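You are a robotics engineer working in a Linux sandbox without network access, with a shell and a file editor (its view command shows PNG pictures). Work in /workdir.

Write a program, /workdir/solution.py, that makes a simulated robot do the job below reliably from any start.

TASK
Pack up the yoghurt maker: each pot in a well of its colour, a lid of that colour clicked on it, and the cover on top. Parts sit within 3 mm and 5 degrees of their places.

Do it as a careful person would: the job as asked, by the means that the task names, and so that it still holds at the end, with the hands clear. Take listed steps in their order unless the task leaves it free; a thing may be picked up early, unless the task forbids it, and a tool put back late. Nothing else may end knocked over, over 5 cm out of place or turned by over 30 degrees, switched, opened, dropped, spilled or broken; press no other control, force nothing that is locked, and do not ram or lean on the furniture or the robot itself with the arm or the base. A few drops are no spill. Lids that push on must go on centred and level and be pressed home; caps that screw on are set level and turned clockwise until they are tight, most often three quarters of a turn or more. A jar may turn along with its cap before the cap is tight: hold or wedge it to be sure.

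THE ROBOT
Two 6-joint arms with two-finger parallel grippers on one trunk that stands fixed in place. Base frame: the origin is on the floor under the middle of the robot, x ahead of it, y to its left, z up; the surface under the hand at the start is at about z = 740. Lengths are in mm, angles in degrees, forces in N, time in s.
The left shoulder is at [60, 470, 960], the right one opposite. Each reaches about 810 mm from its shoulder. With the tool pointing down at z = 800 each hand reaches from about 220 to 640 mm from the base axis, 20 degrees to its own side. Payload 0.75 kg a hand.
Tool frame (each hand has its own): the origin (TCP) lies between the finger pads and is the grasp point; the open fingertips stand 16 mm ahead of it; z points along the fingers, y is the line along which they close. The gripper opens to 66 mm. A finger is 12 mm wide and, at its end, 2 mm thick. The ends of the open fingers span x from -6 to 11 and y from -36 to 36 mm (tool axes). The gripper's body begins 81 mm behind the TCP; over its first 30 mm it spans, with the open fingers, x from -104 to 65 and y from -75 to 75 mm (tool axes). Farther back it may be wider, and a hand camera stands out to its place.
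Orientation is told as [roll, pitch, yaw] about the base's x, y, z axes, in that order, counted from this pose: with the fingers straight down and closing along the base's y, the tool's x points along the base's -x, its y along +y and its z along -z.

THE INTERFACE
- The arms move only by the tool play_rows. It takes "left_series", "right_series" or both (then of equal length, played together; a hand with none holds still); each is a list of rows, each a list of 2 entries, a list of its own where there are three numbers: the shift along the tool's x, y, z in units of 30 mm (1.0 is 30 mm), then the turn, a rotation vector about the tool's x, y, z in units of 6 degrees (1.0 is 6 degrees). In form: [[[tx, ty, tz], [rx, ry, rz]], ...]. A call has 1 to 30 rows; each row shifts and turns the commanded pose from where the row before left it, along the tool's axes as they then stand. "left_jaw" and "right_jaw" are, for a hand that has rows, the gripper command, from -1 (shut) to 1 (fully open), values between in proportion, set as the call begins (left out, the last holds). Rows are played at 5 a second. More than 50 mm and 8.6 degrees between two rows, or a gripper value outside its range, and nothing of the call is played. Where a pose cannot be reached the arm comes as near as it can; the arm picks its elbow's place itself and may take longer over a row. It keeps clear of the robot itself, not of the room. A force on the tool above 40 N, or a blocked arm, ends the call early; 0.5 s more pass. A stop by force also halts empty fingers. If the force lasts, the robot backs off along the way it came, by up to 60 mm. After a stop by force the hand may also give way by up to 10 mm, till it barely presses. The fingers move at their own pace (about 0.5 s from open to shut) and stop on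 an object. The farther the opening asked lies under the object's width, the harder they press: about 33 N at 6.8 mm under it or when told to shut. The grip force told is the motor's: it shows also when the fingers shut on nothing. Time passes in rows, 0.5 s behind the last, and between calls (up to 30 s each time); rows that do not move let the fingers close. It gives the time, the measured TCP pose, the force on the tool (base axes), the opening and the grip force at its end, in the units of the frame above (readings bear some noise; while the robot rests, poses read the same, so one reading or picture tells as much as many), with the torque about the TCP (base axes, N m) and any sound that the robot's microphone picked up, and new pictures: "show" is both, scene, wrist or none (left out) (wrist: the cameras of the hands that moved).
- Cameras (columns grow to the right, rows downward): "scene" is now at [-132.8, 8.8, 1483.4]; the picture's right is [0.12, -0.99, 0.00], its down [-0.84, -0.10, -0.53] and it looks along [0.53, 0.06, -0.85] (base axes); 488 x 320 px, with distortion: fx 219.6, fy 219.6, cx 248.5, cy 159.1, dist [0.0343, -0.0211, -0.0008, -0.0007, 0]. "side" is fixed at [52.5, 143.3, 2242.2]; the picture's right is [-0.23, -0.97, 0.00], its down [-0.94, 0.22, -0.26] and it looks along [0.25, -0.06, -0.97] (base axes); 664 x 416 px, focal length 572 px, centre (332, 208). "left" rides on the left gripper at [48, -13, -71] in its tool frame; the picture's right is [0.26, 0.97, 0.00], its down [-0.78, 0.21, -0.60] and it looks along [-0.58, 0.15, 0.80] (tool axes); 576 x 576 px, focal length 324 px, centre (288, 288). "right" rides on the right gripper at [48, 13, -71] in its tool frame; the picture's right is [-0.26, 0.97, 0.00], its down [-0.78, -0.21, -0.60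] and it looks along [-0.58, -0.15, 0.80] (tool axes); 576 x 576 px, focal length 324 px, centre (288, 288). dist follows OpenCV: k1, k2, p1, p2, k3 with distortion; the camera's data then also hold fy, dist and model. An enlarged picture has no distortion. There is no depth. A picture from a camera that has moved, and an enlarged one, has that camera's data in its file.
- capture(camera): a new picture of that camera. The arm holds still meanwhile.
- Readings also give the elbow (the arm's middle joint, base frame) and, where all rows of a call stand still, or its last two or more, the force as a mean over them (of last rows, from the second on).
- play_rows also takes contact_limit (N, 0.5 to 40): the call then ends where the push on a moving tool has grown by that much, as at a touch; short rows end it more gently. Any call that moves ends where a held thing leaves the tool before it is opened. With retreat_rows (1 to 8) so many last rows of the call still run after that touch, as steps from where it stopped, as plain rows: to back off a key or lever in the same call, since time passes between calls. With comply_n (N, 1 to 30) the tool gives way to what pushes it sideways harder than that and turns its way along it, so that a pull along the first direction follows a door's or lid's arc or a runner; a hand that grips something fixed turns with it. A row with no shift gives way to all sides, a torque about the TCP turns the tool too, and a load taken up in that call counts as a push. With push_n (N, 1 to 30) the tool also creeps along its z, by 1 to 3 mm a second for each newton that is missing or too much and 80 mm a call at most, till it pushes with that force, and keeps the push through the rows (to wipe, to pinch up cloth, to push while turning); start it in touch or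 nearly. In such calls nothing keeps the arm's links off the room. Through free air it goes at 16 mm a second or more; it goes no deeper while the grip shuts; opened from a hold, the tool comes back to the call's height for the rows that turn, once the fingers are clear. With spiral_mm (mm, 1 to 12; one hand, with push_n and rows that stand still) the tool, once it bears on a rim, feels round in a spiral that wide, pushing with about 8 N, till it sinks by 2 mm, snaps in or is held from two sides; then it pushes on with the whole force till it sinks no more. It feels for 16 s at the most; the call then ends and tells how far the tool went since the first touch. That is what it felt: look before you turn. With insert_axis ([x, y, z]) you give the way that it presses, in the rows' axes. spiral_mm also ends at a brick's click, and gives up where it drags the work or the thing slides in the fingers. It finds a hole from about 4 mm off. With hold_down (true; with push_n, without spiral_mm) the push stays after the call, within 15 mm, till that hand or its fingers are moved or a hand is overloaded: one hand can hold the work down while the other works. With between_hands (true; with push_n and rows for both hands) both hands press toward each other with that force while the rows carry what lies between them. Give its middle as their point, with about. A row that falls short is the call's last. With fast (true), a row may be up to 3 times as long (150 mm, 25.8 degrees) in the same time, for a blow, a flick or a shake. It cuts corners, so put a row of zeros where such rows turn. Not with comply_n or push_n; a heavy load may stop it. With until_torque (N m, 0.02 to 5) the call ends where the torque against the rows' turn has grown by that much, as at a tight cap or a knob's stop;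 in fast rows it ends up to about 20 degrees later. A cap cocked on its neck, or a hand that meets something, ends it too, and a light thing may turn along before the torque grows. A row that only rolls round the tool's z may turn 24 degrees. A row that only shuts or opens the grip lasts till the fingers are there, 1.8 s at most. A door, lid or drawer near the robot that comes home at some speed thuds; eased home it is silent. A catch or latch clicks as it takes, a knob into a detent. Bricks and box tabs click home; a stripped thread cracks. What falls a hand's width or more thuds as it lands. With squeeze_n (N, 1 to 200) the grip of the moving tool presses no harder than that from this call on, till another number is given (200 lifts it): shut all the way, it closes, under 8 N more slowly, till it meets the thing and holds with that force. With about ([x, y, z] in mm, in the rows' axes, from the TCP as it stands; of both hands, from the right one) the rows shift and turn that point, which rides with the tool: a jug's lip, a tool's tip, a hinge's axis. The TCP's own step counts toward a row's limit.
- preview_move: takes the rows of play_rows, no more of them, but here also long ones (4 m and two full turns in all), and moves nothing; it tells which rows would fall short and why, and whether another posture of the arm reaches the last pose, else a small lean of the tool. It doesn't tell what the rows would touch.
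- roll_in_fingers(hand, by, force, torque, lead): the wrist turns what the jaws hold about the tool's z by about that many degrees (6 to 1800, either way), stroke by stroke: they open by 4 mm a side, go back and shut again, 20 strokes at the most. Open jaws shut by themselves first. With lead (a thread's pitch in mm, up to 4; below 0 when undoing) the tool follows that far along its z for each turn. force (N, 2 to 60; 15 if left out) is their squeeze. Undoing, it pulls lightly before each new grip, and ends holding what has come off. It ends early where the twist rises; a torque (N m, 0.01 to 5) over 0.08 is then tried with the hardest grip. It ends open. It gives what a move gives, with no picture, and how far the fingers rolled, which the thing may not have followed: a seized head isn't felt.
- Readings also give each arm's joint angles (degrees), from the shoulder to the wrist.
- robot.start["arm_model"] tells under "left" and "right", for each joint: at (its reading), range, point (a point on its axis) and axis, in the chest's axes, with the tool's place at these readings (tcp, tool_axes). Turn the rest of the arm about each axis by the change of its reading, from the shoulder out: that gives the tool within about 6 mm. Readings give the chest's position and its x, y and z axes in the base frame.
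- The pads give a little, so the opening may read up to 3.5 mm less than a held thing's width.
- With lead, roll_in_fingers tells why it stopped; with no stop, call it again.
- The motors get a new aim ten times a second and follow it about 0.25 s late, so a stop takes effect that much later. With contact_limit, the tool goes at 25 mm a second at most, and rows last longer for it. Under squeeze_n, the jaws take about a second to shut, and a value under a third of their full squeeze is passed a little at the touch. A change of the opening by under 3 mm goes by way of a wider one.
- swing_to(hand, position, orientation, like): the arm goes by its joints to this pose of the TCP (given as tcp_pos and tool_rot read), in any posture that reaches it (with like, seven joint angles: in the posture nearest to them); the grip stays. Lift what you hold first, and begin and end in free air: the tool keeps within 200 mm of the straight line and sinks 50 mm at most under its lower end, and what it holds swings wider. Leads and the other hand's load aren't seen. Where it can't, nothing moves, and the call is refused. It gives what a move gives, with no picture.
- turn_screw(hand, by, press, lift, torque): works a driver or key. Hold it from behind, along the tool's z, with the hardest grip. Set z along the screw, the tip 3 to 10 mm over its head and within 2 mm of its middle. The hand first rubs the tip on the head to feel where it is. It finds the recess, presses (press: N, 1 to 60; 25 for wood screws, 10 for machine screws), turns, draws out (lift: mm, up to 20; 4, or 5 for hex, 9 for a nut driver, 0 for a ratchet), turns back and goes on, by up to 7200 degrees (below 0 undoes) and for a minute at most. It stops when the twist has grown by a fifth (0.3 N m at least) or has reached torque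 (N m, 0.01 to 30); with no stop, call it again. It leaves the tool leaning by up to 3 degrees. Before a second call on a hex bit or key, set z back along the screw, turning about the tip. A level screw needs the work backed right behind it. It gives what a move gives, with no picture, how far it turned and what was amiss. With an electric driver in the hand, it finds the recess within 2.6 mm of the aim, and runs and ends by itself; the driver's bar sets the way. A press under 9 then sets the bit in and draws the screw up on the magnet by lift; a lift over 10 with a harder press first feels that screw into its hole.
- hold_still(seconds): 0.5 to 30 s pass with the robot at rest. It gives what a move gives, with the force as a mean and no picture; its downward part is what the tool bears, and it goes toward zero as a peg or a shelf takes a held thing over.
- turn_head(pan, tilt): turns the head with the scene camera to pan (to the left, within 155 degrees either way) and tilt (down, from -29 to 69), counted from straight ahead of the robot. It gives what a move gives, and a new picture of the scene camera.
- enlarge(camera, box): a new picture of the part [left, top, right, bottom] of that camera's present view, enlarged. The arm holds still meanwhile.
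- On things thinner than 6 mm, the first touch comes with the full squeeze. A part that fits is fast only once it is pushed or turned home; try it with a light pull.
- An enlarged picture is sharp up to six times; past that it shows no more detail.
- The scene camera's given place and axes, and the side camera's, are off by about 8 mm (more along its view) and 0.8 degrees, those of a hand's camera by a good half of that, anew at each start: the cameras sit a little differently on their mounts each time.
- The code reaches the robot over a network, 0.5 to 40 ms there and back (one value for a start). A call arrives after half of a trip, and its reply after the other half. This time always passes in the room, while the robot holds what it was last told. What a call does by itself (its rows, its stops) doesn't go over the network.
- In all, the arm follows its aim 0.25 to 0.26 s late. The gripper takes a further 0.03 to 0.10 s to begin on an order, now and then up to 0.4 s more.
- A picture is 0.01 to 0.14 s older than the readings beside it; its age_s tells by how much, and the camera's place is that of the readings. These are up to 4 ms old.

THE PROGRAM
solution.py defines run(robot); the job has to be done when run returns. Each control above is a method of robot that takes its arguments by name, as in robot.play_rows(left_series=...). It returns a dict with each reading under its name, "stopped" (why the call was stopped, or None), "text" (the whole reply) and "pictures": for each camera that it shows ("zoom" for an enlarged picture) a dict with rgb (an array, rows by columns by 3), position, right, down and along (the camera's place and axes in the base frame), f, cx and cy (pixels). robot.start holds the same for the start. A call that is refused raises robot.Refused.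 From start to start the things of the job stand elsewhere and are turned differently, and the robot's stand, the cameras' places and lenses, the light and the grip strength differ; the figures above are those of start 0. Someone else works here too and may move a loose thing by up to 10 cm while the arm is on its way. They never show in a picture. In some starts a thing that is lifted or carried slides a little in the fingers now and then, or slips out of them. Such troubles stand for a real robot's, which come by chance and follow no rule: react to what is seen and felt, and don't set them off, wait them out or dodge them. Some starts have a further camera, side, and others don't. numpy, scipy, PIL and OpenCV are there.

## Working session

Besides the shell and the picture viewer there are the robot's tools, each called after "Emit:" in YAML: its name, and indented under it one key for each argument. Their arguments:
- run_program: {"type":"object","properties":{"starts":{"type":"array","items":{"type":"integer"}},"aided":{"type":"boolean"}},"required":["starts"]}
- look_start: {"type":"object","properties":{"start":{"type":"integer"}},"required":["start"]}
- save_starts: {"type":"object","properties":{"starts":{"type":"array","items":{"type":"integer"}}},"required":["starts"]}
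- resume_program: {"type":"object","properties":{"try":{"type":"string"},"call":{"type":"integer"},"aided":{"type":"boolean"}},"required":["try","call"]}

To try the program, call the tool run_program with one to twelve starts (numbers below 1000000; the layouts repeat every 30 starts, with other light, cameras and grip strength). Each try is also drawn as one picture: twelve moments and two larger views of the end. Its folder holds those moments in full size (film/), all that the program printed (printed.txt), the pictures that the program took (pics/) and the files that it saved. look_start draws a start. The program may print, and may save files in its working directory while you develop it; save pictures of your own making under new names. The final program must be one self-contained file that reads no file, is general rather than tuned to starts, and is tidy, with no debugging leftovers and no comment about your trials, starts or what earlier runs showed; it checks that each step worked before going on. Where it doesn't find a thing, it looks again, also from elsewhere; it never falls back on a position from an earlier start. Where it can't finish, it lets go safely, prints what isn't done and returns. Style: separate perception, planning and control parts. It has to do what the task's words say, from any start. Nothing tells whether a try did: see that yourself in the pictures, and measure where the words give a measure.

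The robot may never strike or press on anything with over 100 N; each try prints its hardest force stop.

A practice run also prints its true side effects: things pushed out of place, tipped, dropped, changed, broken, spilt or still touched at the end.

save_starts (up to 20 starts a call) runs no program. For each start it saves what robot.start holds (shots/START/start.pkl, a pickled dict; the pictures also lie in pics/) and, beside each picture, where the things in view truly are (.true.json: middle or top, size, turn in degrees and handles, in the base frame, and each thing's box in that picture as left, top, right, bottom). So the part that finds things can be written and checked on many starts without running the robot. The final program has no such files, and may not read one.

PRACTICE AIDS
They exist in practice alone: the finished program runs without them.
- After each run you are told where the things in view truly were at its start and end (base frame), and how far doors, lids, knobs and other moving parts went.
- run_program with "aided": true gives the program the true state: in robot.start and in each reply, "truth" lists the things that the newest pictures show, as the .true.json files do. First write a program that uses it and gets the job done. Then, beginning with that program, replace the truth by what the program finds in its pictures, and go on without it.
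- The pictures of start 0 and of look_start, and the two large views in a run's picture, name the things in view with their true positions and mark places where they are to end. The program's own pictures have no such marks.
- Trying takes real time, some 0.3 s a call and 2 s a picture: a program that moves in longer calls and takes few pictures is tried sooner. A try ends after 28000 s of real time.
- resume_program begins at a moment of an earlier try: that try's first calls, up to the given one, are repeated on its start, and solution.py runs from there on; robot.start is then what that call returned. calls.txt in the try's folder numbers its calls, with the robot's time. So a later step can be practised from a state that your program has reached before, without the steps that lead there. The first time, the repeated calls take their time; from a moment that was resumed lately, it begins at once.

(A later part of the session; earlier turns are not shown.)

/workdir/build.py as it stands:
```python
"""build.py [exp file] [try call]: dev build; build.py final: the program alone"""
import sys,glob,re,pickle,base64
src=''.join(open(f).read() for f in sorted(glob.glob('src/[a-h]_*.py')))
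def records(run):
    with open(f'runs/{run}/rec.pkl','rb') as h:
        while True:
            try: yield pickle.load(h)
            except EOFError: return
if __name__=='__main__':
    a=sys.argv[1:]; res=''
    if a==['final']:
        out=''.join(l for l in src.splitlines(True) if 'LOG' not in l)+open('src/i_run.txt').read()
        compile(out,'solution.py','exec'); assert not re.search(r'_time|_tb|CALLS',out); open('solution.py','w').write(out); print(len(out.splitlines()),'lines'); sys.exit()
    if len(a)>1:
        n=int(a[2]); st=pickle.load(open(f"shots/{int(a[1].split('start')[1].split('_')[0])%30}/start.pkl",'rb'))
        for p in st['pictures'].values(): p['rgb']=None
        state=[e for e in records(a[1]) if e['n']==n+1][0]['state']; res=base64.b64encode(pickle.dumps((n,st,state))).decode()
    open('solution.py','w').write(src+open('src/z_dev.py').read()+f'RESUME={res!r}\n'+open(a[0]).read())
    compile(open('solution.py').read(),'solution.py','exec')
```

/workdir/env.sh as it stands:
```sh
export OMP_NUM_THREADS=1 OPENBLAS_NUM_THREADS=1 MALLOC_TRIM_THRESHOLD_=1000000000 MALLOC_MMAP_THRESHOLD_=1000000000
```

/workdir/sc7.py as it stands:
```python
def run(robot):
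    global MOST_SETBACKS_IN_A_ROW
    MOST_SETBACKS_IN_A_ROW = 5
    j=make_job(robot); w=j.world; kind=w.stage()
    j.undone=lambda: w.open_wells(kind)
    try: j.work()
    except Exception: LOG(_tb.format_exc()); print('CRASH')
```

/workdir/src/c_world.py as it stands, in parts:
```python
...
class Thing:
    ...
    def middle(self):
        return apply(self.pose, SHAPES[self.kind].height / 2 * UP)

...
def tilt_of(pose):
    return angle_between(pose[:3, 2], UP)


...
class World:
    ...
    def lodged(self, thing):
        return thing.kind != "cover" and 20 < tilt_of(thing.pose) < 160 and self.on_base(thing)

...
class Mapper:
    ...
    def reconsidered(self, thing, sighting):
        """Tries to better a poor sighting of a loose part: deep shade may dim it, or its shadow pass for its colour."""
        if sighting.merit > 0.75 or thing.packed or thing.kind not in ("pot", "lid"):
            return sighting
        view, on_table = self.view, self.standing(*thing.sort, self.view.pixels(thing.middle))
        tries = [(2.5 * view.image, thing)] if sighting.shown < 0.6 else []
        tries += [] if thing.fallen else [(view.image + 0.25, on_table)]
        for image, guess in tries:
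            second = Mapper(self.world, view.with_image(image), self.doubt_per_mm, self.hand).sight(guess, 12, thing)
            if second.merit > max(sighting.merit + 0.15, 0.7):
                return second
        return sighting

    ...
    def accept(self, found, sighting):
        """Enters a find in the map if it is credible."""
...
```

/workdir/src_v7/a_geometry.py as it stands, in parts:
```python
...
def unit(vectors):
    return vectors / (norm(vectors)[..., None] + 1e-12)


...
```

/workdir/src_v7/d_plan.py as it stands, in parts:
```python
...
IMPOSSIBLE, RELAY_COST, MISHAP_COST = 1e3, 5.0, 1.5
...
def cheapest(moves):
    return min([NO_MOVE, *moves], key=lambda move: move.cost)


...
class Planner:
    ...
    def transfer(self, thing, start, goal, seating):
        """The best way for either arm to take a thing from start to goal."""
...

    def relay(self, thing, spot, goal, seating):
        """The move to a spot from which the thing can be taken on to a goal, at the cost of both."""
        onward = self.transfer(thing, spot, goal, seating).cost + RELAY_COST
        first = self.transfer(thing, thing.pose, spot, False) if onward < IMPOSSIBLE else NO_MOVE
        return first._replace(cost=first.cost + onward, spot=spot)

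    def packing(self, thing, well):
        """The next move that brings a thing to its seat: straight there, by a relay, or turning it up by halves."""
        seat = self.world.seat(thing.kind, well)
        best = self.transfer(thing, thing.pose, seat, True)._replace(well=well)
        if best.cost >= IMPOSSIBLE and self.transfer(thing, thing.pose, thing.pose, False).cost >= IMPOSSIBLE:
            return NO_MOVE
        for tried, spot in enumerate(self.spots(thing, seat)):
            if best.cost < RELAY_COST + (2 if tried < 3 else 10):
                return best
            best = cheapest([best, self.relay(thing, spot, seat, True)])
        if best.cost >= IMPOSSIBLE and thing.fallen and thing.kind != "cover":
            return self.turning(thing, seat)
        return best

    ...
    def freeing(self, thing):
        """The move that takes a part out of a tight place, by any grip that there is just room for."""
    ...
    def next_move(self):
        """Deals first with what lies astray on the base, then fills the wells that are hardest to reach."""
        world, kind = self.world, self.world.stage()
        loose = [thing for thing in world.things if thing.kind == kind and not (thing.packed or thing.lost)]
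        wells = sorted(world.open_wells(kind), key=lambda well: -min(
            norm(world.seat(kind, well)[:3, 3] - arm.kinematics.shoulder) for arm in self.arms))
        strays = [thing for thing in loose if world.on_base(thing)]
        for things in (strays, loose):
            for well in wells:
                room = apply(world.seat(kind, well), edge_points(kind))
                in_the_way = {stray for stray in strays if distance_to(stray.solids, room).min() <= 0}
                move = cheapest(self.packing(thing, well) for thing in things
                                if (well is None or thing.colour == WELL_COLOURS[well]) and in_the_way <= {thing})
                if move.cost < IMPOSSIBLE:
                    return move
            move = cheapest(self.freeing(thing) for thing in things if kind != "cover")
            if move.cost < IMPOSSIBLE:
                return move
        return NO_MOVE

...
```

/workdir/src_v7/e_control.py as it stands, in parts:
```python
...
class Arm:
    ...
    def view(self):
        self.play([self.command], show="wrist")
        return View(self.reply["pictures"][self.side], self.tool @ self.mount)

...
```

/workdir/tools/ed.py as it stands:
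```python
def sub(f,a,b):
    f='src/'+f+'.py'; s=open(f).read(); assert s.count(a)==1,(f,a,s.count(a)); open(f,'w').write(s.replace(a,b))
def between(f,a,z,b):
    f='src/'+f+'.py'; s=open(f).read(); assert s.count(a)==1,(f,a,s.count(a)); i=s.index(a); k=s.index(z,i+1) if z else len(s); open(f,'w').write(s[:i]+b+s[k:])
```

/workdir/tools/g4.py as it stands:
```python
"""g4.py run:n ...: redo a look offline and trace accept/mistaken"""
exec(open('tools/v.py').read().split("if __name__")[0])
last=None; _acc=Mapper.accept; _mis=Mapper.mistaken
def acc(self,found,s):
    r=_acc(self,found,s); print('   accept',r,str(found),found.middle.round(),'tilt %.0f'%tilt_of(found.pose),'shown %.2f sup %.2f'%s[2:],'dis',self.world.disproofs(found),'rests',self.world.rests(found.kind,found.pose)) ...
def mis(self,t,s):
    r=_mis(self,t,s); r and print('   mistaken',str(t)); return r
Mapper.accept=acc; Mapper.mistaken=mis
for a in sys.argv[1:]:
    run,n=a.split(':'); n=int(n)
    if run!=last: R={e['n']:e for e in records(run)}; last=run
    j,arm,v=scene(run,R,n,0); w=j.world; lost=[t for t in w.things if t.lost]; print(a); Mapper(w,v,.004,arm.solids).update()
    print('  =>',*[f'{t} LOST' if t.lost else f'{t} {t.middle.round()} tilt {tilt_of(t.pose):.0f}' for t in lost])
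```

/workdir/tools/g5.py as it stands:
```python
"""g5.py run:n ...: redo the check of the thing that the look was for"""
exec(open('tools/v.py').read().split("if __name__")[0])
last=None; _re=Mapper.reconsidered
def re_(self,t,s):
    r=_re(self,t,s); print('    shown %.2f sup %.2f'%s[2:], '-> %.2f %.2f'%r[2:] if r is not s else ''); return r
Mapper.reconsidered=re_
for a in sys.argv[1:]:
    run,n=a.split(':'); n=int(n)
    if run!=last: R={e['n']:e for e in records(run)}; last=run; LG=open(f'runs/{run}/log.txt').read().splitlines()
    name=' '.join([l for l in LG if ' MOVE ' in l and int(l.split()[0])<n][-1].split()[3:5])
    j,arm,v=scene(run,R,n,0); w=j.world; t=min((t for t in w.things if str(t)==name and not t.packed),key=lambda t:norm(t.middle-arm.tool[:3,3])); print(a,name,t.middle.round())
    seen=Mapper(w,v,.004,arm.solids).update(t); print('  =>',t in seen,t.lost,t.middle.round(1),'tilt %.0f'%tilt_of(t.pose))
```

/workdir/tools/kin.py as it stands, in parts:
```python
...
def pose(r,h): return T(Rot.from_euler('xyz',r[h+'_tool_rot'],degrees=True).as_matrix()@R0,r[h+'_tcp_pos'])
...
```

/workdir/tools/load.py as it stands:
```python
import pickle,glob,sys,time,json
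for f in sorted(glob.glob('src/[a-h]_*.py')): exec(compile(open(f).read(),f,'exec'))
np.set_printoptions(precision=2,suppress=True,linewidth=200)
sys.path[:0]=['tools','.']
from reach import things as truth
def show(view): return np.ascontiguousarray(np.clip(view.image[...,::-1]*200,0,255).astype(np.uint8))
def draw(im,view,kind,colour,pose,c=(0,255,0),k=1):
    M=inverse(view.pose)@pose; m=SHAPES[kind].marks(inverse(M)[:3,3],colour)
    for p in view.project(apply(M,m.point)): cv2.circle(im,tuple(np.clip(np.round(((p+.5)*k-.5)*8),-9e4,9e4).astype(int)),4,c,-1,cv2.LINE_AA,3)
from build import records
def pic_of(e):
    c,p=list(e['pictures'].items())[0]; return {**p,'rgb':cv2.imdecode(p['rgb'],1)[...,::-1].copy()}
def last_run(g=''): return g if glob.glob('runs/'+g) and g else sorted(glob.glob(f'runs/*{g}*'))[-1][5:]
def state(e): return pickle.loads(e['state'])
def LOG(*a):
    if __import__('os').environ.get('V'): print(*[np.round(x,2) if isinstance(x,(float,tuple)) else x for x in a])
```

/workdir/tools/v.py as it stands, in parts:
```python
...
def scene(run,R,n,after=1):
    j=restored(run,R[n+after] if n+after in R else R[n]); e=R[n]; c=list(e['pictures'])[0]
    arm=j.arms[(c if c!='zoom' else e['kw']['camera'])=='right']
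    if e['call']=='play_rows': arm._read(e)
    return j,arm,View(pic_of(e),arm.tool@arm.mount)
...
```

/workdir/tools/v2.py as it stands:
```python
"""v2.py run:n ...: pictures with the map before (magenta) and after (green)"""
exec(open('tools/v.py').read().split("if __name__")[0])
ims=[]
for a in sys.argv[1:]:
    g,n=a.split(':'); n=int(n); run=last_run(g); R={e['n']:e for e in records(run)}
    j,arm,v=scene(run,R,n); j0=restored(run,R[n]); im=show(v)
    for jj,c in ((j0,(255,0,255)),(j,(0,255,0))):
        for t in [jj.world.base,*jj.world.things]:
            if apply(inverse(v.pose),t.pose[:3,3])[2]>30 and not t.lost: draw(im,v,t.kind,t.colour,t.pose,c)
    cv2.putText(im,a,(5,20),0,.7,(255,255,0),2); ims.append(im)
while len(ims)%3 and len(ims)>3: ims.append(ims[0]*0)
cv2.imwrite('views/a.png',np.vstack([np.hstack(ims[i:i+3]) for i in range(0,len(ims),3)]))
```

View /workdir/views/a.png

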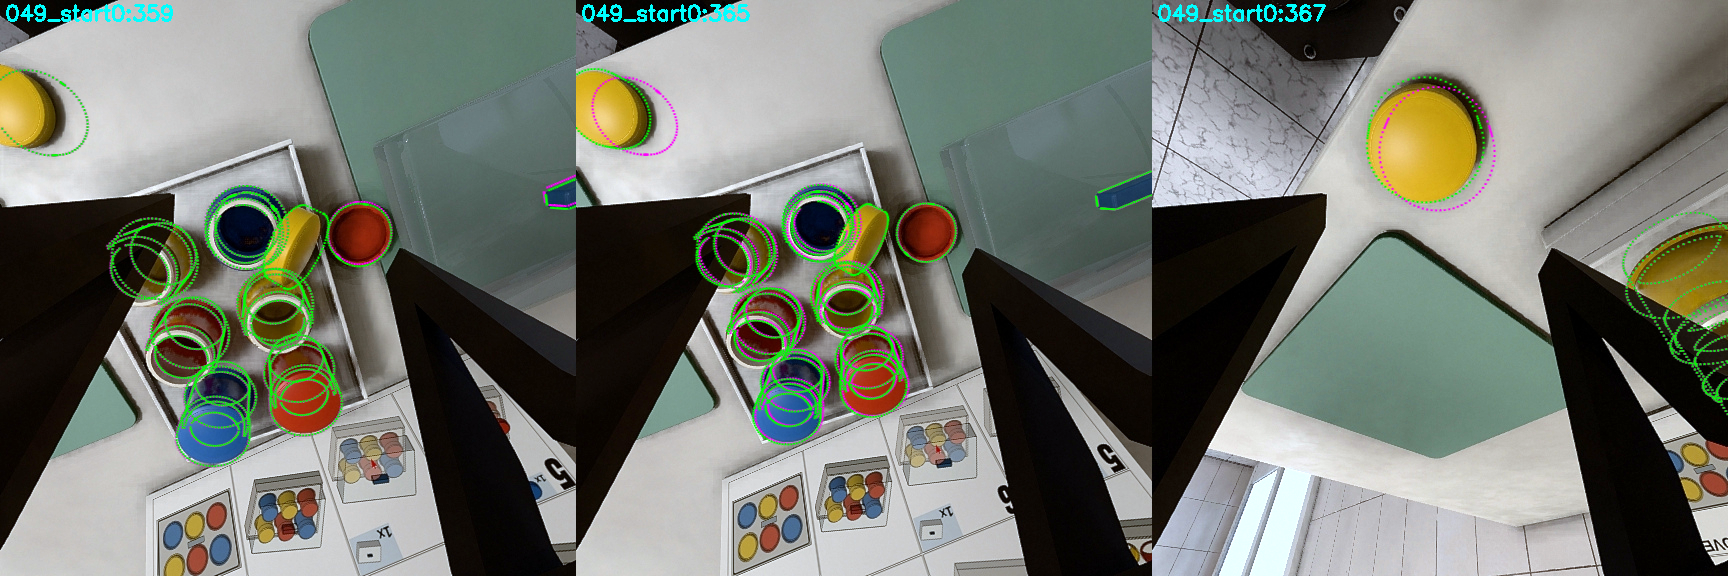

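```bash
cd /workdir && . ./env.sh; python - <<'EOF'
exec(open('tools/ed.py').read())
sub('c_world','if sighting.merit > 0.75 or thing.packed','if sighting.merit > 0.85 or thing.packed')
sub('d_plan','''        if best.cost >= IMPOSSIBLE and self.transfer(thing, thing.pose, thing.pose, False).cost >= IMPOSSIBLE:
''','''        if best.cost >= IMPOSSIBLE and self.hemmed_in(thing):
''')
sub('d_plan','''    def relay(self, thing, spot, goal, seating):''','''    def hemmed_in(self, thing):
        """Whether there is no room to take a thing with any usual grip."""
        return self.transfer(thing, thing.pose, thing.pose, False).cost >= IMPOSSIBLE

    def relay(self, thing, spot, goal, seating):''')
sub('d_plan','''            move = cheapest(self.freeing(thing) for thing in things if kind != "cover")
''','''            move = cheapest(self.freeing(thing) for thing in things
                            if kind != "cover" and (thing in strays or thing.fallen or self.hemmed_in(thing)))
''')
EOF
cat > /tmp/x.py <<'EOF'
exec(open('tools/v.py').read().split("if __name__")[0])
run='049_start0'; R={e['n']:e for e in records(run)}
for n in (405,430,453,544):
    j,arm,v=scene(run,R,n,1); w=j.world; t0=time.time(); m=j.planner.next_move()
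    print(n,[(str(t),t.middle.round(),round(tilt_of(t.pose)),t.lost) for t in w.things if t.kind=='lid' and not t.packed]); print('  ',m.cost,m.thing and str(m.thing),m.gap,m.spot is not None and (m.spot[:3,3],tilt_of(m.spot)),'%.0fs'%(time.time()-t0))
EOF
timeout 200 python /tmp/x.py; grep -l " 61.50 -1[67]" runs/04[69]_*/log.txt; for f in $(grep -l " 61.50 -1[67]" runs/04[69]_*/log.txt); do grep -A9 " 61.50 -1[67]" $f | cut -c1-140; done;  timeout 100 python tools/g5.py 049_start0:361; timeout 100 python tools/v2.py 049_start0:361 049_start28:{345,347}
```

```text
runs/049_start2/log.txt
runs/049_start29/log.txt
492 MOVE left blue lid None ([430.  -20.  762.5] 180.00) 16.82 61.50 -173.00
494   look 0.1s 1 blue lid [-0.7 -0.4  0.4] tilt 180
497   look 0.1s 1 blue lid [ 0.3  0.3 -0.2] tilt 180
502   gap 55.70 [-0.42 -0.18 -2.37] [614.95 207.21 756.12] 179.97
504   in hand [ 0.34 -0.44 -0.    0.53  0.13 -0.34] (0.77 0.94) 55.70
504   look 0.0s 0
508   settled 3 [ 0.75 -0.74  1.06]
516   look 0.1s 1 blue lid [ 0.1 -0.6 -0.1] tilt 180
516 MOVE right blue lid None ([364.87 -34.87 776.5 ] 90.00) 11.98 66.00 -135.00
519   look 0.1s 1 blue lid [ 0.9  2.2 -0.9] tilt 180
414 MOVE left red lid None ([350.  270.  762.5] 180.00) 11.64 61.50 -165.00
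416   look 0.2s 2 red lid [-0.1 -0.1  0.3] tilt 180
419   look 0.1s 1 red lid [-0.   0.   0.2] tilt 180
425   gap 55.50 [ 0.23 -0.13  0.4 ] [345.1  141.82 756.11] 179.98
427   in hand [ 0.18  0.06 -0.    0.31  0.09 -0.01] (0.82 0.99) 55.50
427   look 0.0s 0
428   settled 0 [-0.41 -0.18  1.  ]
436   look 0.2s 2 red lid [-0.  -0.1 -0.1] tilt 180
436 MOVE left red lid None ([350.   377.25 776.5 ] 90.00) 18.17 66.00 -132.50
438   look 0.1s 1 red lid [ 0.2  0.3 -0.3] tilt 180
049_start0:361 yellow lid [459. 201. 830.]
    shown 0.90 sup 0.47 
    shown 0.90 sup 0.49 
    shown 0.90 sup 0.45 
  => False False [459.5 202.1 829.7] tilt 57
```

View /workdir/views/a.png

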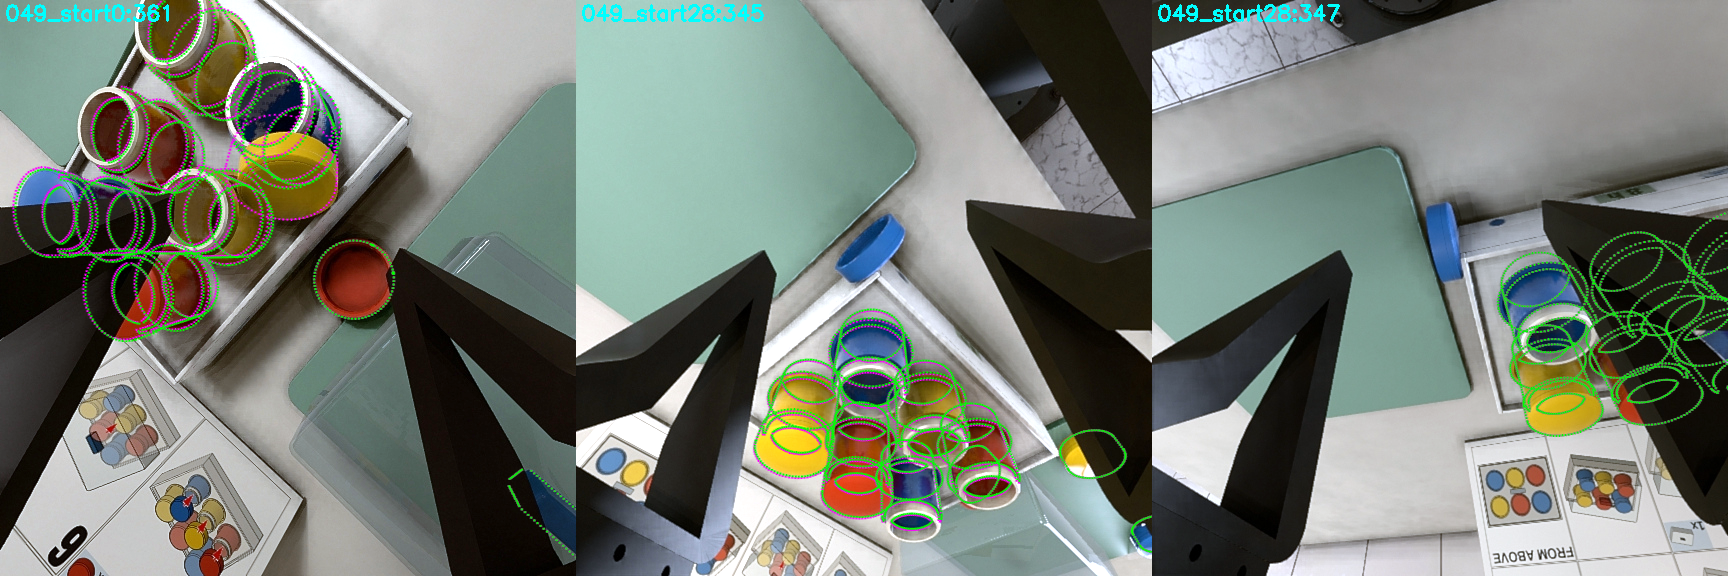

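```bash
cd /workdir && . ./env.sh; (timeout 150 python -u /tmp/x.py > /tmp/a.txt 2>&1 &) ; timeout 100 python tools/g2.py 049_start28:{337,345,347,357,359,367,253,255}; sleep 60; cat /tmp/a.txt
```

```text
049_start28:337 LOST [(array([214., 204.]), 1027)] 1.6s
    [329.  -2. 766.] [-0.04 -0.83  0.56] shown 0.43 support 1.00
    [329.   0. 765.] [-0.01  1.    0.06] shown 0.43 support 0.97
    [329.  -0. 764.] [ 0.01 -1.   -0.06] shown 0.43 support 0.94
049_start28:345 LOST [(array([295., 249.]), 1201)] 1.9s
    [329.   2. 765.] [ 0.02  1.   -0.02] shown 0.82 support 0.93
    [329.   1. 764.] [-0.01 -1.   -0.01] shown 0.83 support 0.86
    [329.   3. 763.] [-0.08  0.93  0.36] shown 0.73 support 0.79
049_start28:347 LOST [(array([291., 241.]), 984)] 1.5s
    [330.   1. 765.] [0.   1.   0.05] shown 0.57 support 0.96
    [330.   0. 765.] [-0.01 -1.   -0.05] shown 0.56 support 0.94
    [330.  -1. 765.] [-0.14 -0.96  0.23] shown 0.70 support 0.86
049_start28:357 LOST [(array([281., 237.]), 1019)] 1.8s
    [330.   1. 765.] [0.   1.   0.04] shown 0.63 support 0.89
    [330.   0. 765.] [-0.   -1.   -0.04] shown 0.64 support 0.83
    [330.  -4. 765.] [-0.08 -0.93  0.36] shown 0.80 support 0.73
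049_start28:359 found [(array([289., 244.]), 842)] 2.1s
    [328.  -4. 765.] [ 0.11 -0.78  0.62] shown 0.70 support 0.98
    [328.  -4. 765.] [ 0.11 -0.78  0.62] shown 0.71 support 0.93
    [330.   1. 769.] [0.   1.   0.02] shown 0.64 support 0.93
049_start28:367 LOST [(array([291., 243.]), 1178)] 1.8s
    [329.   2. 763.] [0.01 1.   0.01] shown 0.82 support 0.88
    [329.   2. 763.] [-0.01 -1.   -0.01] shown 0.82 support 0.88
    [329.   2. 764.] [ 0.01  1.   -0.  ] shown 0.82 support 0.88
049_start28:253 LOST [(array([347., 240.]), 944), (array([325., 493.]), 413), (array([245., 507.]), 385), (array([230., 545.]), 474)] 3.0s
    [379. 203. 822.] [-0.01  0.03  1.  ] shown 0.65 support 0.96
    [425. 264. 770.] [-0.09  0.93  0.36] shown 0.42 support 1.00
    [425. 263. 772.] [ 0.    1.   -0.01] shown 0.38 support 1.00
049_start28:255 LOST [(array([350., 167.]), 1306)] 2.1s
    [426. 263. 767.] [ 0.08 -0.98 -0.19] shown 0.35 support 0.86
    [426. 263. 765.] [-0.05  0.97  0.24] shown 0.18 support 1.00
    [428. 270. 803.] [-0.02  1.    0.08] shown 0.76 support 0.64
405 [('yellow lid', array([460., 199., 812.]), 63, False), ('blue lid', array([311., 547., 758.]), 18, False), ('red lid', array([485., 262., 753.]), 168, False)]
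   13.141839483627749 red lid 61.5 (array([390. , -70. , 762.5]), 179.99988540334746) 49s
```

```bash
cd /workdir && . ./env.sh; python - <<'EOF'
exec(open('tools/ed.py').read())
between('c_world','''            edge_on = kind == "lid" and''','''

# ======================================================================================
# Perception: calibration''','''            if self.ambiguous(found, sighting) or self.accept(found, sighting):
                break

    def ambiguous(self, found, sighting):
        """Whether a part that is not upright shows too little of itself, or too flat, to tell how it lies."""
        axis, is_lid = found.pose[:3, 2], found.kind == "lid"
        edge_on = is_lid and abs(unit(self.view.eye - found.middle) @ axis) < 0.3
        likely = self.world.lodged(found) or (is_lid and abs(axis[2]) < 0.08)
        return tilt_of(found.pose) > 15 and (edge_on or sighting.shown < 0.55) and not (
            likely and sighting.support > 0.75)
''')
EOF
tail -n +540 src/c_world.py | sed -n 28,62p;  timeout 100 python tools/g4.py 049_start28:{345,347,357} | grep -v "False .* sup 0.[0-5]"; python build.py sc7.py 049_start28 335
```

```text
        view, world = self.view, self.world
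        found = Thing(kind, colour, np.eye(4), 0)
        hidden, rotations = self.hider(found), np.array(attitudes(kind))
        middle = SHAPES[kind].height - (HANDLE_SIZE[2] if kind == "cover" else SHAPES[kind].height) / 2
        seats = [shifted(world.seat(kind, well), 4 * UP) for well in world.open_wells(kind)]
        guesses = shortlist(view, kind, colour, filter(self.near, seats), 10, 2, hidden)
        guesses += shortlist(view, kind, colour, filter(self.near, world.lodgings(kind)), 14, 12, hidden)
        for pixel, _ in sorted(self.patches(colour), key=lambda patch: -patch[1])[:3]:
            poses = np.vstack([frame(rotations, view.at_height(pixel, TABLE_Z + z) - middle * rotations[..., 2])
                               for z in range(10, 150, 18)])
            if self.near(poses[-1]):
                guesses += shortlist(view, kind, colour, poses[world.rests(kind, poses)], 16, 6, hidden)
        spread = [12, 12, 8 if kind == "cover" else 1, 10, 10, 10]
        sightings = [fit(view, kind, colour, guess, spread, 5, hidden) for guess in guesses]
        if kind == "pot":
            sightings = [by_its_neck(view, colour, sighting, hidden) if 45 < tilt_of(sighting.pose) < 172 else sighting
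                         for sighting in sightings if sighting.support > 0.3]
        for sighting in sorted(sightings, key=lambda each: 0.02 * world.intrusion(kind, each.pose) - each.merit):
            found.pose = sighting.pose
            if self.ambiguous(found, sighting) or self.accept(found, sighting):
                break

    def ambiguous(self, found, sighting):
        """Whether a part that is not upright shows too little of itself, or too flat, to tell how it lies."""
        axis, is_lid = found.pose[:3, 2], found.kind == "lid"
        edge_on = is_lid and abs(unit(self.view.eye - found.middle) @ axis) < 0.3
        likely = self.world.lodged(found) or (is_lid and abs(axis[2]) < 0.08)
        return tilt_of(found.pose) > 15 and (edge_on or sighting.shown < 0.55) and not (
            likely and sighting.support > 0.75)


# ======================================================================================
# Perception: calibration of the joints' offsets and the cameras' mounts
# ======================================================================================

049_start28:345
   accept True blue lid [329.   2. 764.] tilt 91 shown 0.81 sup 0.94 dis 0 rests False
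  => blue lid [329.   2. 764.] tilt 91
049_start28:347
   accept True blue lid [330.   1. 765.] tilt 87 shown 0.57 sup 0.96 dis 0 rests False
  => blue lid [330.   1. 765.] tilt 87
049_start28:357
   accept True blue lid [330.   1. 765.] tilt 88 shown 0.63 sup 0.89 dis 0 rests False
  => blue lid [330.   1. 765.] tilt 88
```

Emit:
resume_program:
  try: "049_start28"
  call: 335

```text
start 28: the program ran to its end; ended at 1479 s after 350 calls; force stops 0; side effects: none; picture: runs/050_start28/film.png
truly, at the start (base frame, mm): yoghurt maker base middle [419.0, 130.0, 767.0], turned -90.0 degrees; yoghurt pot middle [591.0, -396.0, 774.0], turned 106.0 degrees; yoghurt pot middle [392.0, -273.0, 782.0], turned -96.0 degrees; yoghurt pot middle [270.0, 87.0, 774.0], turned -149.0 degrees; yoghurt pot middle [400.0, -180.0, 782.0], turned 54.0 degrees; yoghurt pot middle [413.0, -88.0, 782.0], turned 143.0 degrees; yoghurt pot middle [569.0, -142.0, 778.0], turned 88.0 degrees; clear cover middle [472.0, 413.0, 790.0], turned -93.0 degrees; pot lid middle [293.0, 432.0, 756.0], turned -128.0 degrees; pot lid middle [301.0, -68.0, 756.0], turned -90.0 degrees; pot lid middle [325.0, 530.0, 756.0], turned 111.0 degrees; pot lid middle [279.0, -172.0, 756.0], turned 157.0 degrees; pot lid middle [310.0, -289.0, 756.0], turned -89.0 degrees; pot lid middle [314.0, 329.0, 756.0], turned -93.0 degrees; parts board middle [399.0, -160.0, 744.0], turned -90.0 degrees; yoghurt maker leaflet middle [731.0, 163.0, 873.0], turned -87.0 degrees
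truly, at the end (base frame, mm): yoghurt maker base middle [419.0, 130.0, 767.0], turned -90.0 degrees; yoghurt pot middle [379.0, 201.0, 796.0], turned -175.0 degrees; yoghurt pot middle [379.0, 131.0, 796.0], turned 16.0 degrees; yoghurt pot middle [380.0, 61.0, 796.0], turned -161.0 degrees; yoghurt pot middle [458.0, 200.0, 796.0], turned 85.0 degrees; yoghurt pot middle [459.0, 130.0, 796.0], turned 161.0 degrees; yoghurt pot middle [457.0, 60.0, 796.0], turned 79.0 degrees; clear cover middle [472.0, 413.0, 790.0], turned -93.0 degrees; pot lid middle [421.0, 261.0, 769.0], turned -179.0 degrees; pot lid middle [457.0, 60.0, 830.0], turned -60.0 degrees; pot lid middle [458.0, 200.0, 830.0], turned 83.0 degrees; pot lid middle [380.0, 61.0, 830.0], turned 89.0 degrees; pot lid middle [459.0, 130.0, 830.0], turned -84.0 degrees; pot lid middle [379.0, 131.0, 830.0], turned -131.0 degrees; parts board middle [424.0, 415.0, 744.0], turned -93.0 degrees
Setback: the blue lid is not where it was.
Setback: the red lid is not where it was.
Setback: no lid is in sight and in reach.
Setback: no lid is in sight and in reach.
Setback: no lid is in sight and in reach.
Setback: no lid is in sight and in reach.
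```

```bash
cd /workdir && python build.py final; ./L "" 150 | grep -v "enter\|settled\|pressed" | head -120
```

```text
2401 lines
337   look 0.2s 2 blue lid [-47.1 -35.7 -41.4]
337 MOVE left blue lid 3 False 2.41 66.00 -10.00
339   look 0.2s 0 UNSEEN blue lid
339 SETBACK the blue lid is not where it was
345   look 2.4s 2 blue lid [ 0.2 11.7 -1.2] tilt 91
345 MOVE left blue lid None ([ 372.75 -100.    776.5 ] 90.00) 12.54 66.00 -105.00
348   look 0.1s 2 blue lid [ 1.2 -1.  -1.2] tilt 89
351   look 0.2s 2 blue lid [-0.1  0.2  1.4] tilt 88
354   gap 55.90 [-0.2  -1.09  0.85] [329.64  -6.62 766.72] 87.69
356   in hand [ 1.98 -0.28 -0.    1.12  0.24 -0.32] (0.83 0.84) 55.90
356   look 0.0s 0
366   look 0.3s 1 blue lid [ 34.6   2.6 -27.5] tilt 161
366 MOVE right blue lid None ([ 435.13 -165.13  776.5 ] 90.00) 9.86 66.00 -135.00
370   look 0.1s 2 blue lid [ 2.  14.6  3.2] tilt 11
370 MOVE right blue lid 3 False 9.97 66.00 15.00
372   look 0.1s 2 blue lid [-0.1 -4.7 -1.7] tilt 8
375   look 0.1s 1 blue lid [-4.  -8.5 -0.5] tilt 180
375 MOVE right blue lid None ([ 435.13 -165.13  776.5 ] 90.00) 11.20 66.00 140.00
377   look 0.1s 1 blue lid [ 1.   0.3 -1.6] tilt 180
380   look 0.1s 1 blue lid [-0.6 -0.6  0.3] tilt 180
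385   gap 55.80 [ 1.76  0.26 -1.26] [420.87 -97.9  763.41] 179.99
388   in hand [ 0.06 -0.81 -0.    0.16 -0.11  0.08] (0.69 1.00) 55.80
388   look 0.0s 0
397   look 0.1s 1 blue lid [ 2.   2.1 -2.1] tilt 91
397 MOVE left blue lid 3 False 7.30 66.00 -40.00
400   look 0.1s 1 blue lid [2.  0.1 2.4] tilt 90
403   look 0.1s 1 blue lid [-0.3  0.   0.2] tilt 91
407   gap 55.50 [ 0.43  1.03 -3.08] [ 441.21 -162.99  777.85] 90.51
409   in hand [-0.01 -0.41 -0.    0.31  0.1   0.19] (0.82 0.97) 55.50
409   look 0.0s 1 base [0.8 0.3 0.6]
411   in hand [-0.02 -0.24 -0.    0.05 -0.02  0.11] (0.81 0.88) 55.50
411   look 0.0s 1 base [-0.2  0.2  0.6]
421   look 0.0s 2 blue lid [ 0.8 -0.3 -0.1]
421   left [  0.    -0.   -40.3   -0.09  -0.25   0.  ] True
421 MOVE left blue lid 2 False 13.29 66.00 -0.00
423   look 0.0s 1 blue lid [ 1.6 -8.6  4.5] tilt 6
426   look 0.0s 1 blue lid [-1.3  0.2  2. ]
429   gap 55.60 [ 0.96 -1.35  0.57] [328.78 530.9  748.12] 0.01
431   in hand [ 0.    0.26  0.   -0.14  0.27 -0.52] (0.81 0.87) 55.60
431   look 0.1s 1 base [-2.8  1.5 -0.8]
433   in hand [ 0.01  0.08 -0.    0.04  0.02 -0.03] (0.81 0.91) 55.60
433   look 0.1s 1 base [ 0.1 -0.3 -0.3]
443   look 0.1s 3 blue lid [0.  0.1 0. ] red lid [-4.7  1.4 16.5] tilt 70
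443   left [-0.    0.   57.27  0.3   0.32 -0.  ] True
443 MOVE left yellow lid 4 False 1.87 66.00 -0.00
445   look 0.1s 1 yellow lid [-1.4  0.1 -0.5]
448   look 0.1s 1 yellow lid [-0.1 -0.4 -0.3]
452   gap 55.80 [ 0.38  0.32 -0.51] [317.16 331.39 748.69] 0.01
454   in hand [-0.09  0.06  0.    0.6   0.08  0.48] (0.82 0.84) 55.80
454   look 0.0s 1 base [ 0.9 -0.3  0.9]
456   in hand [-0.12  0.64 -0.   -0.03  0.03  0.16] (0.80 0.93) 55.80
456   look 0.0s 1 base [-0.3 -0.3 -0.1]
465   look 0.1s 2 yellow lid [ 0.6 -0.2 -0.1]
465   left [ 0.   -0.   34.51 -0.81 -0.16  0.  ] True
465 MOVE left red lid 5 False 12.78 66.00 -40.00
467   look 0.2s 1 UNSEEN red lid
467 SETBACK the red lid is not where it was
471   look 3.0s 2 LOST red lid
473   look 2.5s 2 LOST red lid
481   survey ['red lid'] 1
483   look 2.6s 2 LOST red lid
485   look 2.7s 2 LOST red lid
487   look 3.0s 2 LOST red lid
489   look 1.6s 0 LOST red lid
491   look 0.1s 0 LOST red lid
493   look 0.9s 0 LOST red lid
495   look 0.4s 1 LOST red lid
497   look 0.2s 1 LOST red lid
499   look 1.6s 0 LOST red lid
501   look 3.1s 1 LOST red lid
503   look 1.7s 1 LOST red lid
505   look 0.9s 1 LOST red lid
508   look 0.0s 0 LOST red lid
510   look 0.4s 1 LOST red lid
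513   look 2.2s 1 LOST red lid
515   look 1.7s 1 LOST red lid
517   look 0.0s 0 LOST red lid
519   look 0.1s 0 LOST red lid
522   look 0.0s 0 LOST red lid
524   look 1.4s 1 LOST red lid
527   look 1.8s 2 red lid [ 347.6 -339.2  -26.7] tilt 14
527 SETBACK no lid is in sight and in reach
532   look 0.1s 0 LOST red lid
534   look 2.2s 0 LOST red lid
542   survey ['red lid'] 1
544   look 2.7s 2 LOST red lid
546   look 3.0s 2 LOST red lid
548   look 3.2s 2 LOST red lid
550   look 1.4s 0 LOST red lid
552   look 0.1s 0 LOST red lid
554   look 0.5s 0 LOST red lid
556   look 0.4s 1 LOST red lid
558   look 0.2s 0 LOST red lid
560   look 1.7s 0 LOST red lid
562   look 2.9s 1 LOST red lid
564   look 2.0s 1 LOST red lid
566   look 0.9s 1 LOST red lid
569   look 0.0s 0 LOST red lid
571   look 0.5s 1 LOST red lid
574   look 2.7s 1 LOST red lid
576   look 1.8s 1 LOST red lid
578   look 0.0s 0 LOST red lid
580   look 0.1s 0 LOST red lid
583   look 0.0s 0 LOST red lid
585   look 0.9s 1 LOST red lid
588   look 0.1s 1
588 SETBACK no lid is in sight and in reach
593   look 0.1s 0 LOST red lid
595   look 1.8s 0 LOST red lid
603   survey ['red lid'] 1
605   look 2.4s 2 LOST red lid
607   look 2.5s 2 LOST red lid
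609   look 3.3s 2 LOST red lid
611   look 1.8s 0 LOST red lid
613   look 0.1s 0 LOST red lid
615   look 0.5s 0 LOST red lid
617   look 0.4s 1 LOST red lid
619   look 0.2s 1 LOST red lid
621   look 1.7s 1 red lid [11.8 60.5 -4. ] tilt 11
621 SETBACK no lid is in sight and in reach
```

```bash
cd /workdir && . ./env.sh; (timeout 60 python tools/g4.py 050_start28:{527,588,621} | grep -v "False .* sup 0.[0-5]" > /tmp/a.txt & timeout 60 python tools/g2.py 050_start28:{471,473,483,485,487,527}; wait); cat /tmp/a.txt
```

```text
050_start28:471 found [(array([290., 242.]), 988), (array([231., 547.]), 482), (array([134., 551.]), 441)] 3.3s
    [383. 209. 814.] [-0.    0.08  1.  ] shown 0.55 support 1.00
    [419. 262. 792.] [-0.01 -1.   -0.03] shown 0.63 support 0.88
    [419. 262. 799.] [0.02 1.   0.01] shown 0.67 support 0.85
050_start28:473 LOST [(array([296., 239.]), 1608)] 3.0s
    [425. 262. 761.] [0.02 0.98 0.17] shown 0.21 support 1.00
    [425. 261. 762.] [-0.03 -0.98 -0.18] shown 0.23 support 0.95
    [425. 261. 762.] [-0.01  0.98  0.21] shown 0.23 support 0.95
050_start28:483 found [(array([275., 229.]), 988), (array([205., 550.]), 501), (array([102., 552.]), 456)] 2.9s
    [420. 263. 784.] [ 0.   -1.   -0.06] shown 0.51 support 0.91
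    [420. 264. 782.] [-0.    1.    0.07] shown 0.51 support 0.88
    [420. 264. 783.] [-0.   -1.   -0.06] shown 0.50 support 0.88
050_start28:485 LOST [(array([276., 244.]), 1627)] 3.0s
    [425. 262. 764.] [-0.02  0.97  0.23] shown 0.27 support 0.87
    [425. 259. 761.] [0.07 0.94 0.33] shown 0.27 support 0.87
    [424. 262. 764.] [ 0.05 -0.98 -0.19] shown 0.30 support 0.84
050_start28:487 LOST [(array([295., 232.]), 826)] 3.2s
    [425. 266. 767.] [-0.14  0.64  0.76] shown 0.48 support 1.00
    [425. 266. 767.] [-0.14  0.63  0.76] shown 0.46 support 1.00
    [425. 263. 770.] [-0.    1.   -0.02] shown 0.43 support 1.00
050_start28:527 found [(array([327., 366.]), 428), (array([219., 368.]), 351), (array([196., 406.]), 459)] 1.9s
    [766. -69. 750.] [0.19 0.14 0.97] shown 0.79 support 0.67
    [744. -55. 765.] [ 0.17 -0.07  0.98] shown 0.70 support 0.51
    [716. 113. 783.] [0.47 0.3  0.83] shown 1.00 support 0.32
050_start28:527
   accept True red lid [766. -69. 750.] tilt 14 shown 0.79 sup 0.67 dis 0 rests False
  => red lid [766. -69. 750.] tilt 14
050_start28:588
   accept True red lid [766. -69. 750.] tilt 15 shown 0.76 sup 0.61 dis 0 rests False
  => red lid [766. -69. 750.] tilt 15
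050_start28:621
   accept False red lid [717. 139. 786.] tilt 16 shown 1.00 sup 0.62 dis 0 rests False
   accept True red lid [777.  -7. 747.] tilt 11 shown 0.73 sup 0.61 dis 0 rests False
  => red lid [777.  -7. 747.] tilt 11
```

View /workdir/views/a.png

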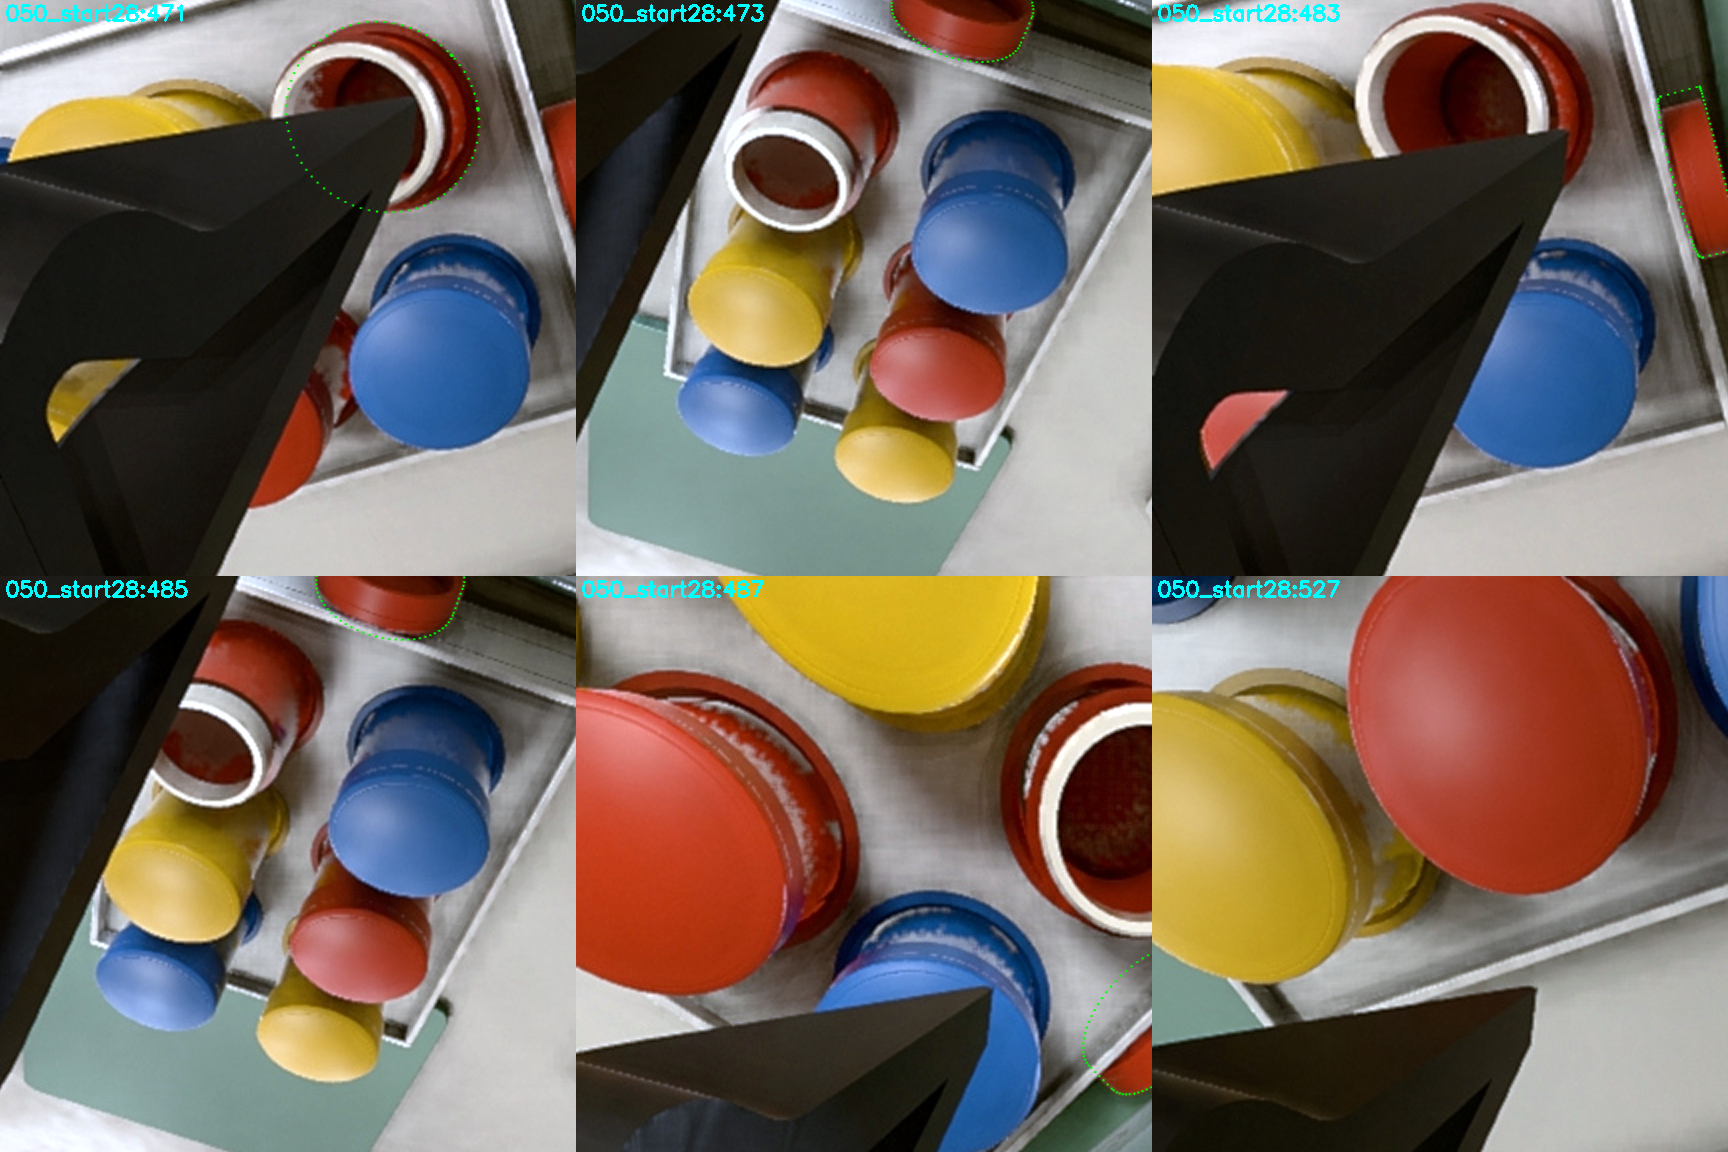

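```bash
cd /workdir; ls; grep -n "unexpected" -n src/*.py; grep -n "def beyond" -A14 src/*.py
```

```text
B
D
L
S
build.py
env.sh
exp1.py
exp10.py
exp2.py
exp3.py
exp4.py
exp5.py
exp6.py
exp7.py
exp8.py
exp9.py
final_v1.py
final_v2.py
final_v3.py
full.py
pics
runs
sc1.py
sc2.py
sc3.py
sc4.py
sc5.py
sc6.py
sc7.py
sc8.py
shots
solution.py
src
src_v1
src_v2
src_v3
src_v4
src_v5
src_v6
src_v7
start0
tools
views
src/c_world.py:530:        unexpected = found.kind == "cover" or not (thing.lost or thing is found)
src/c_world.py:534:                or sighting.support < min(0.6 + 0.12 * (unexpected + disproofs), 0.85)
src/a_geometry.py:112:def beyond(sides, points):
src/a_geometry.py-113-    """How far each point lies outside an outline; negative inside."""
src/a_geometry.py-114-    return (points[..., :2] @ sides[:, :2].T + sides[:, 2]).max(-1)
src/a_geometry.py-115-
src/a_geometry.py-116-
src/a_geometry.py-117-def resampled(path, stations, at):
src/a_geometry.py-118-    """A path given at stations, read off at other values."""
src/a_geometry.py-119-    return np.stack([np.interp(at, stations, column) for column in np.transpose(path)], axis=-1)
src/a_geometry.py-120-
src/a_geometry.py-121-
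src/a_geometry.py-122-class Kinematics:
src/a_geometry.py-123-    """Closed-form kinematics of one arm, with its dimensions taken from the robot's own model."""
src/a_geometry.py-124-
src/a_geometry.py-125-    def __init__(self, start, side):
src/a_geometry.py-126-        model = start["arm_model"][side]
```

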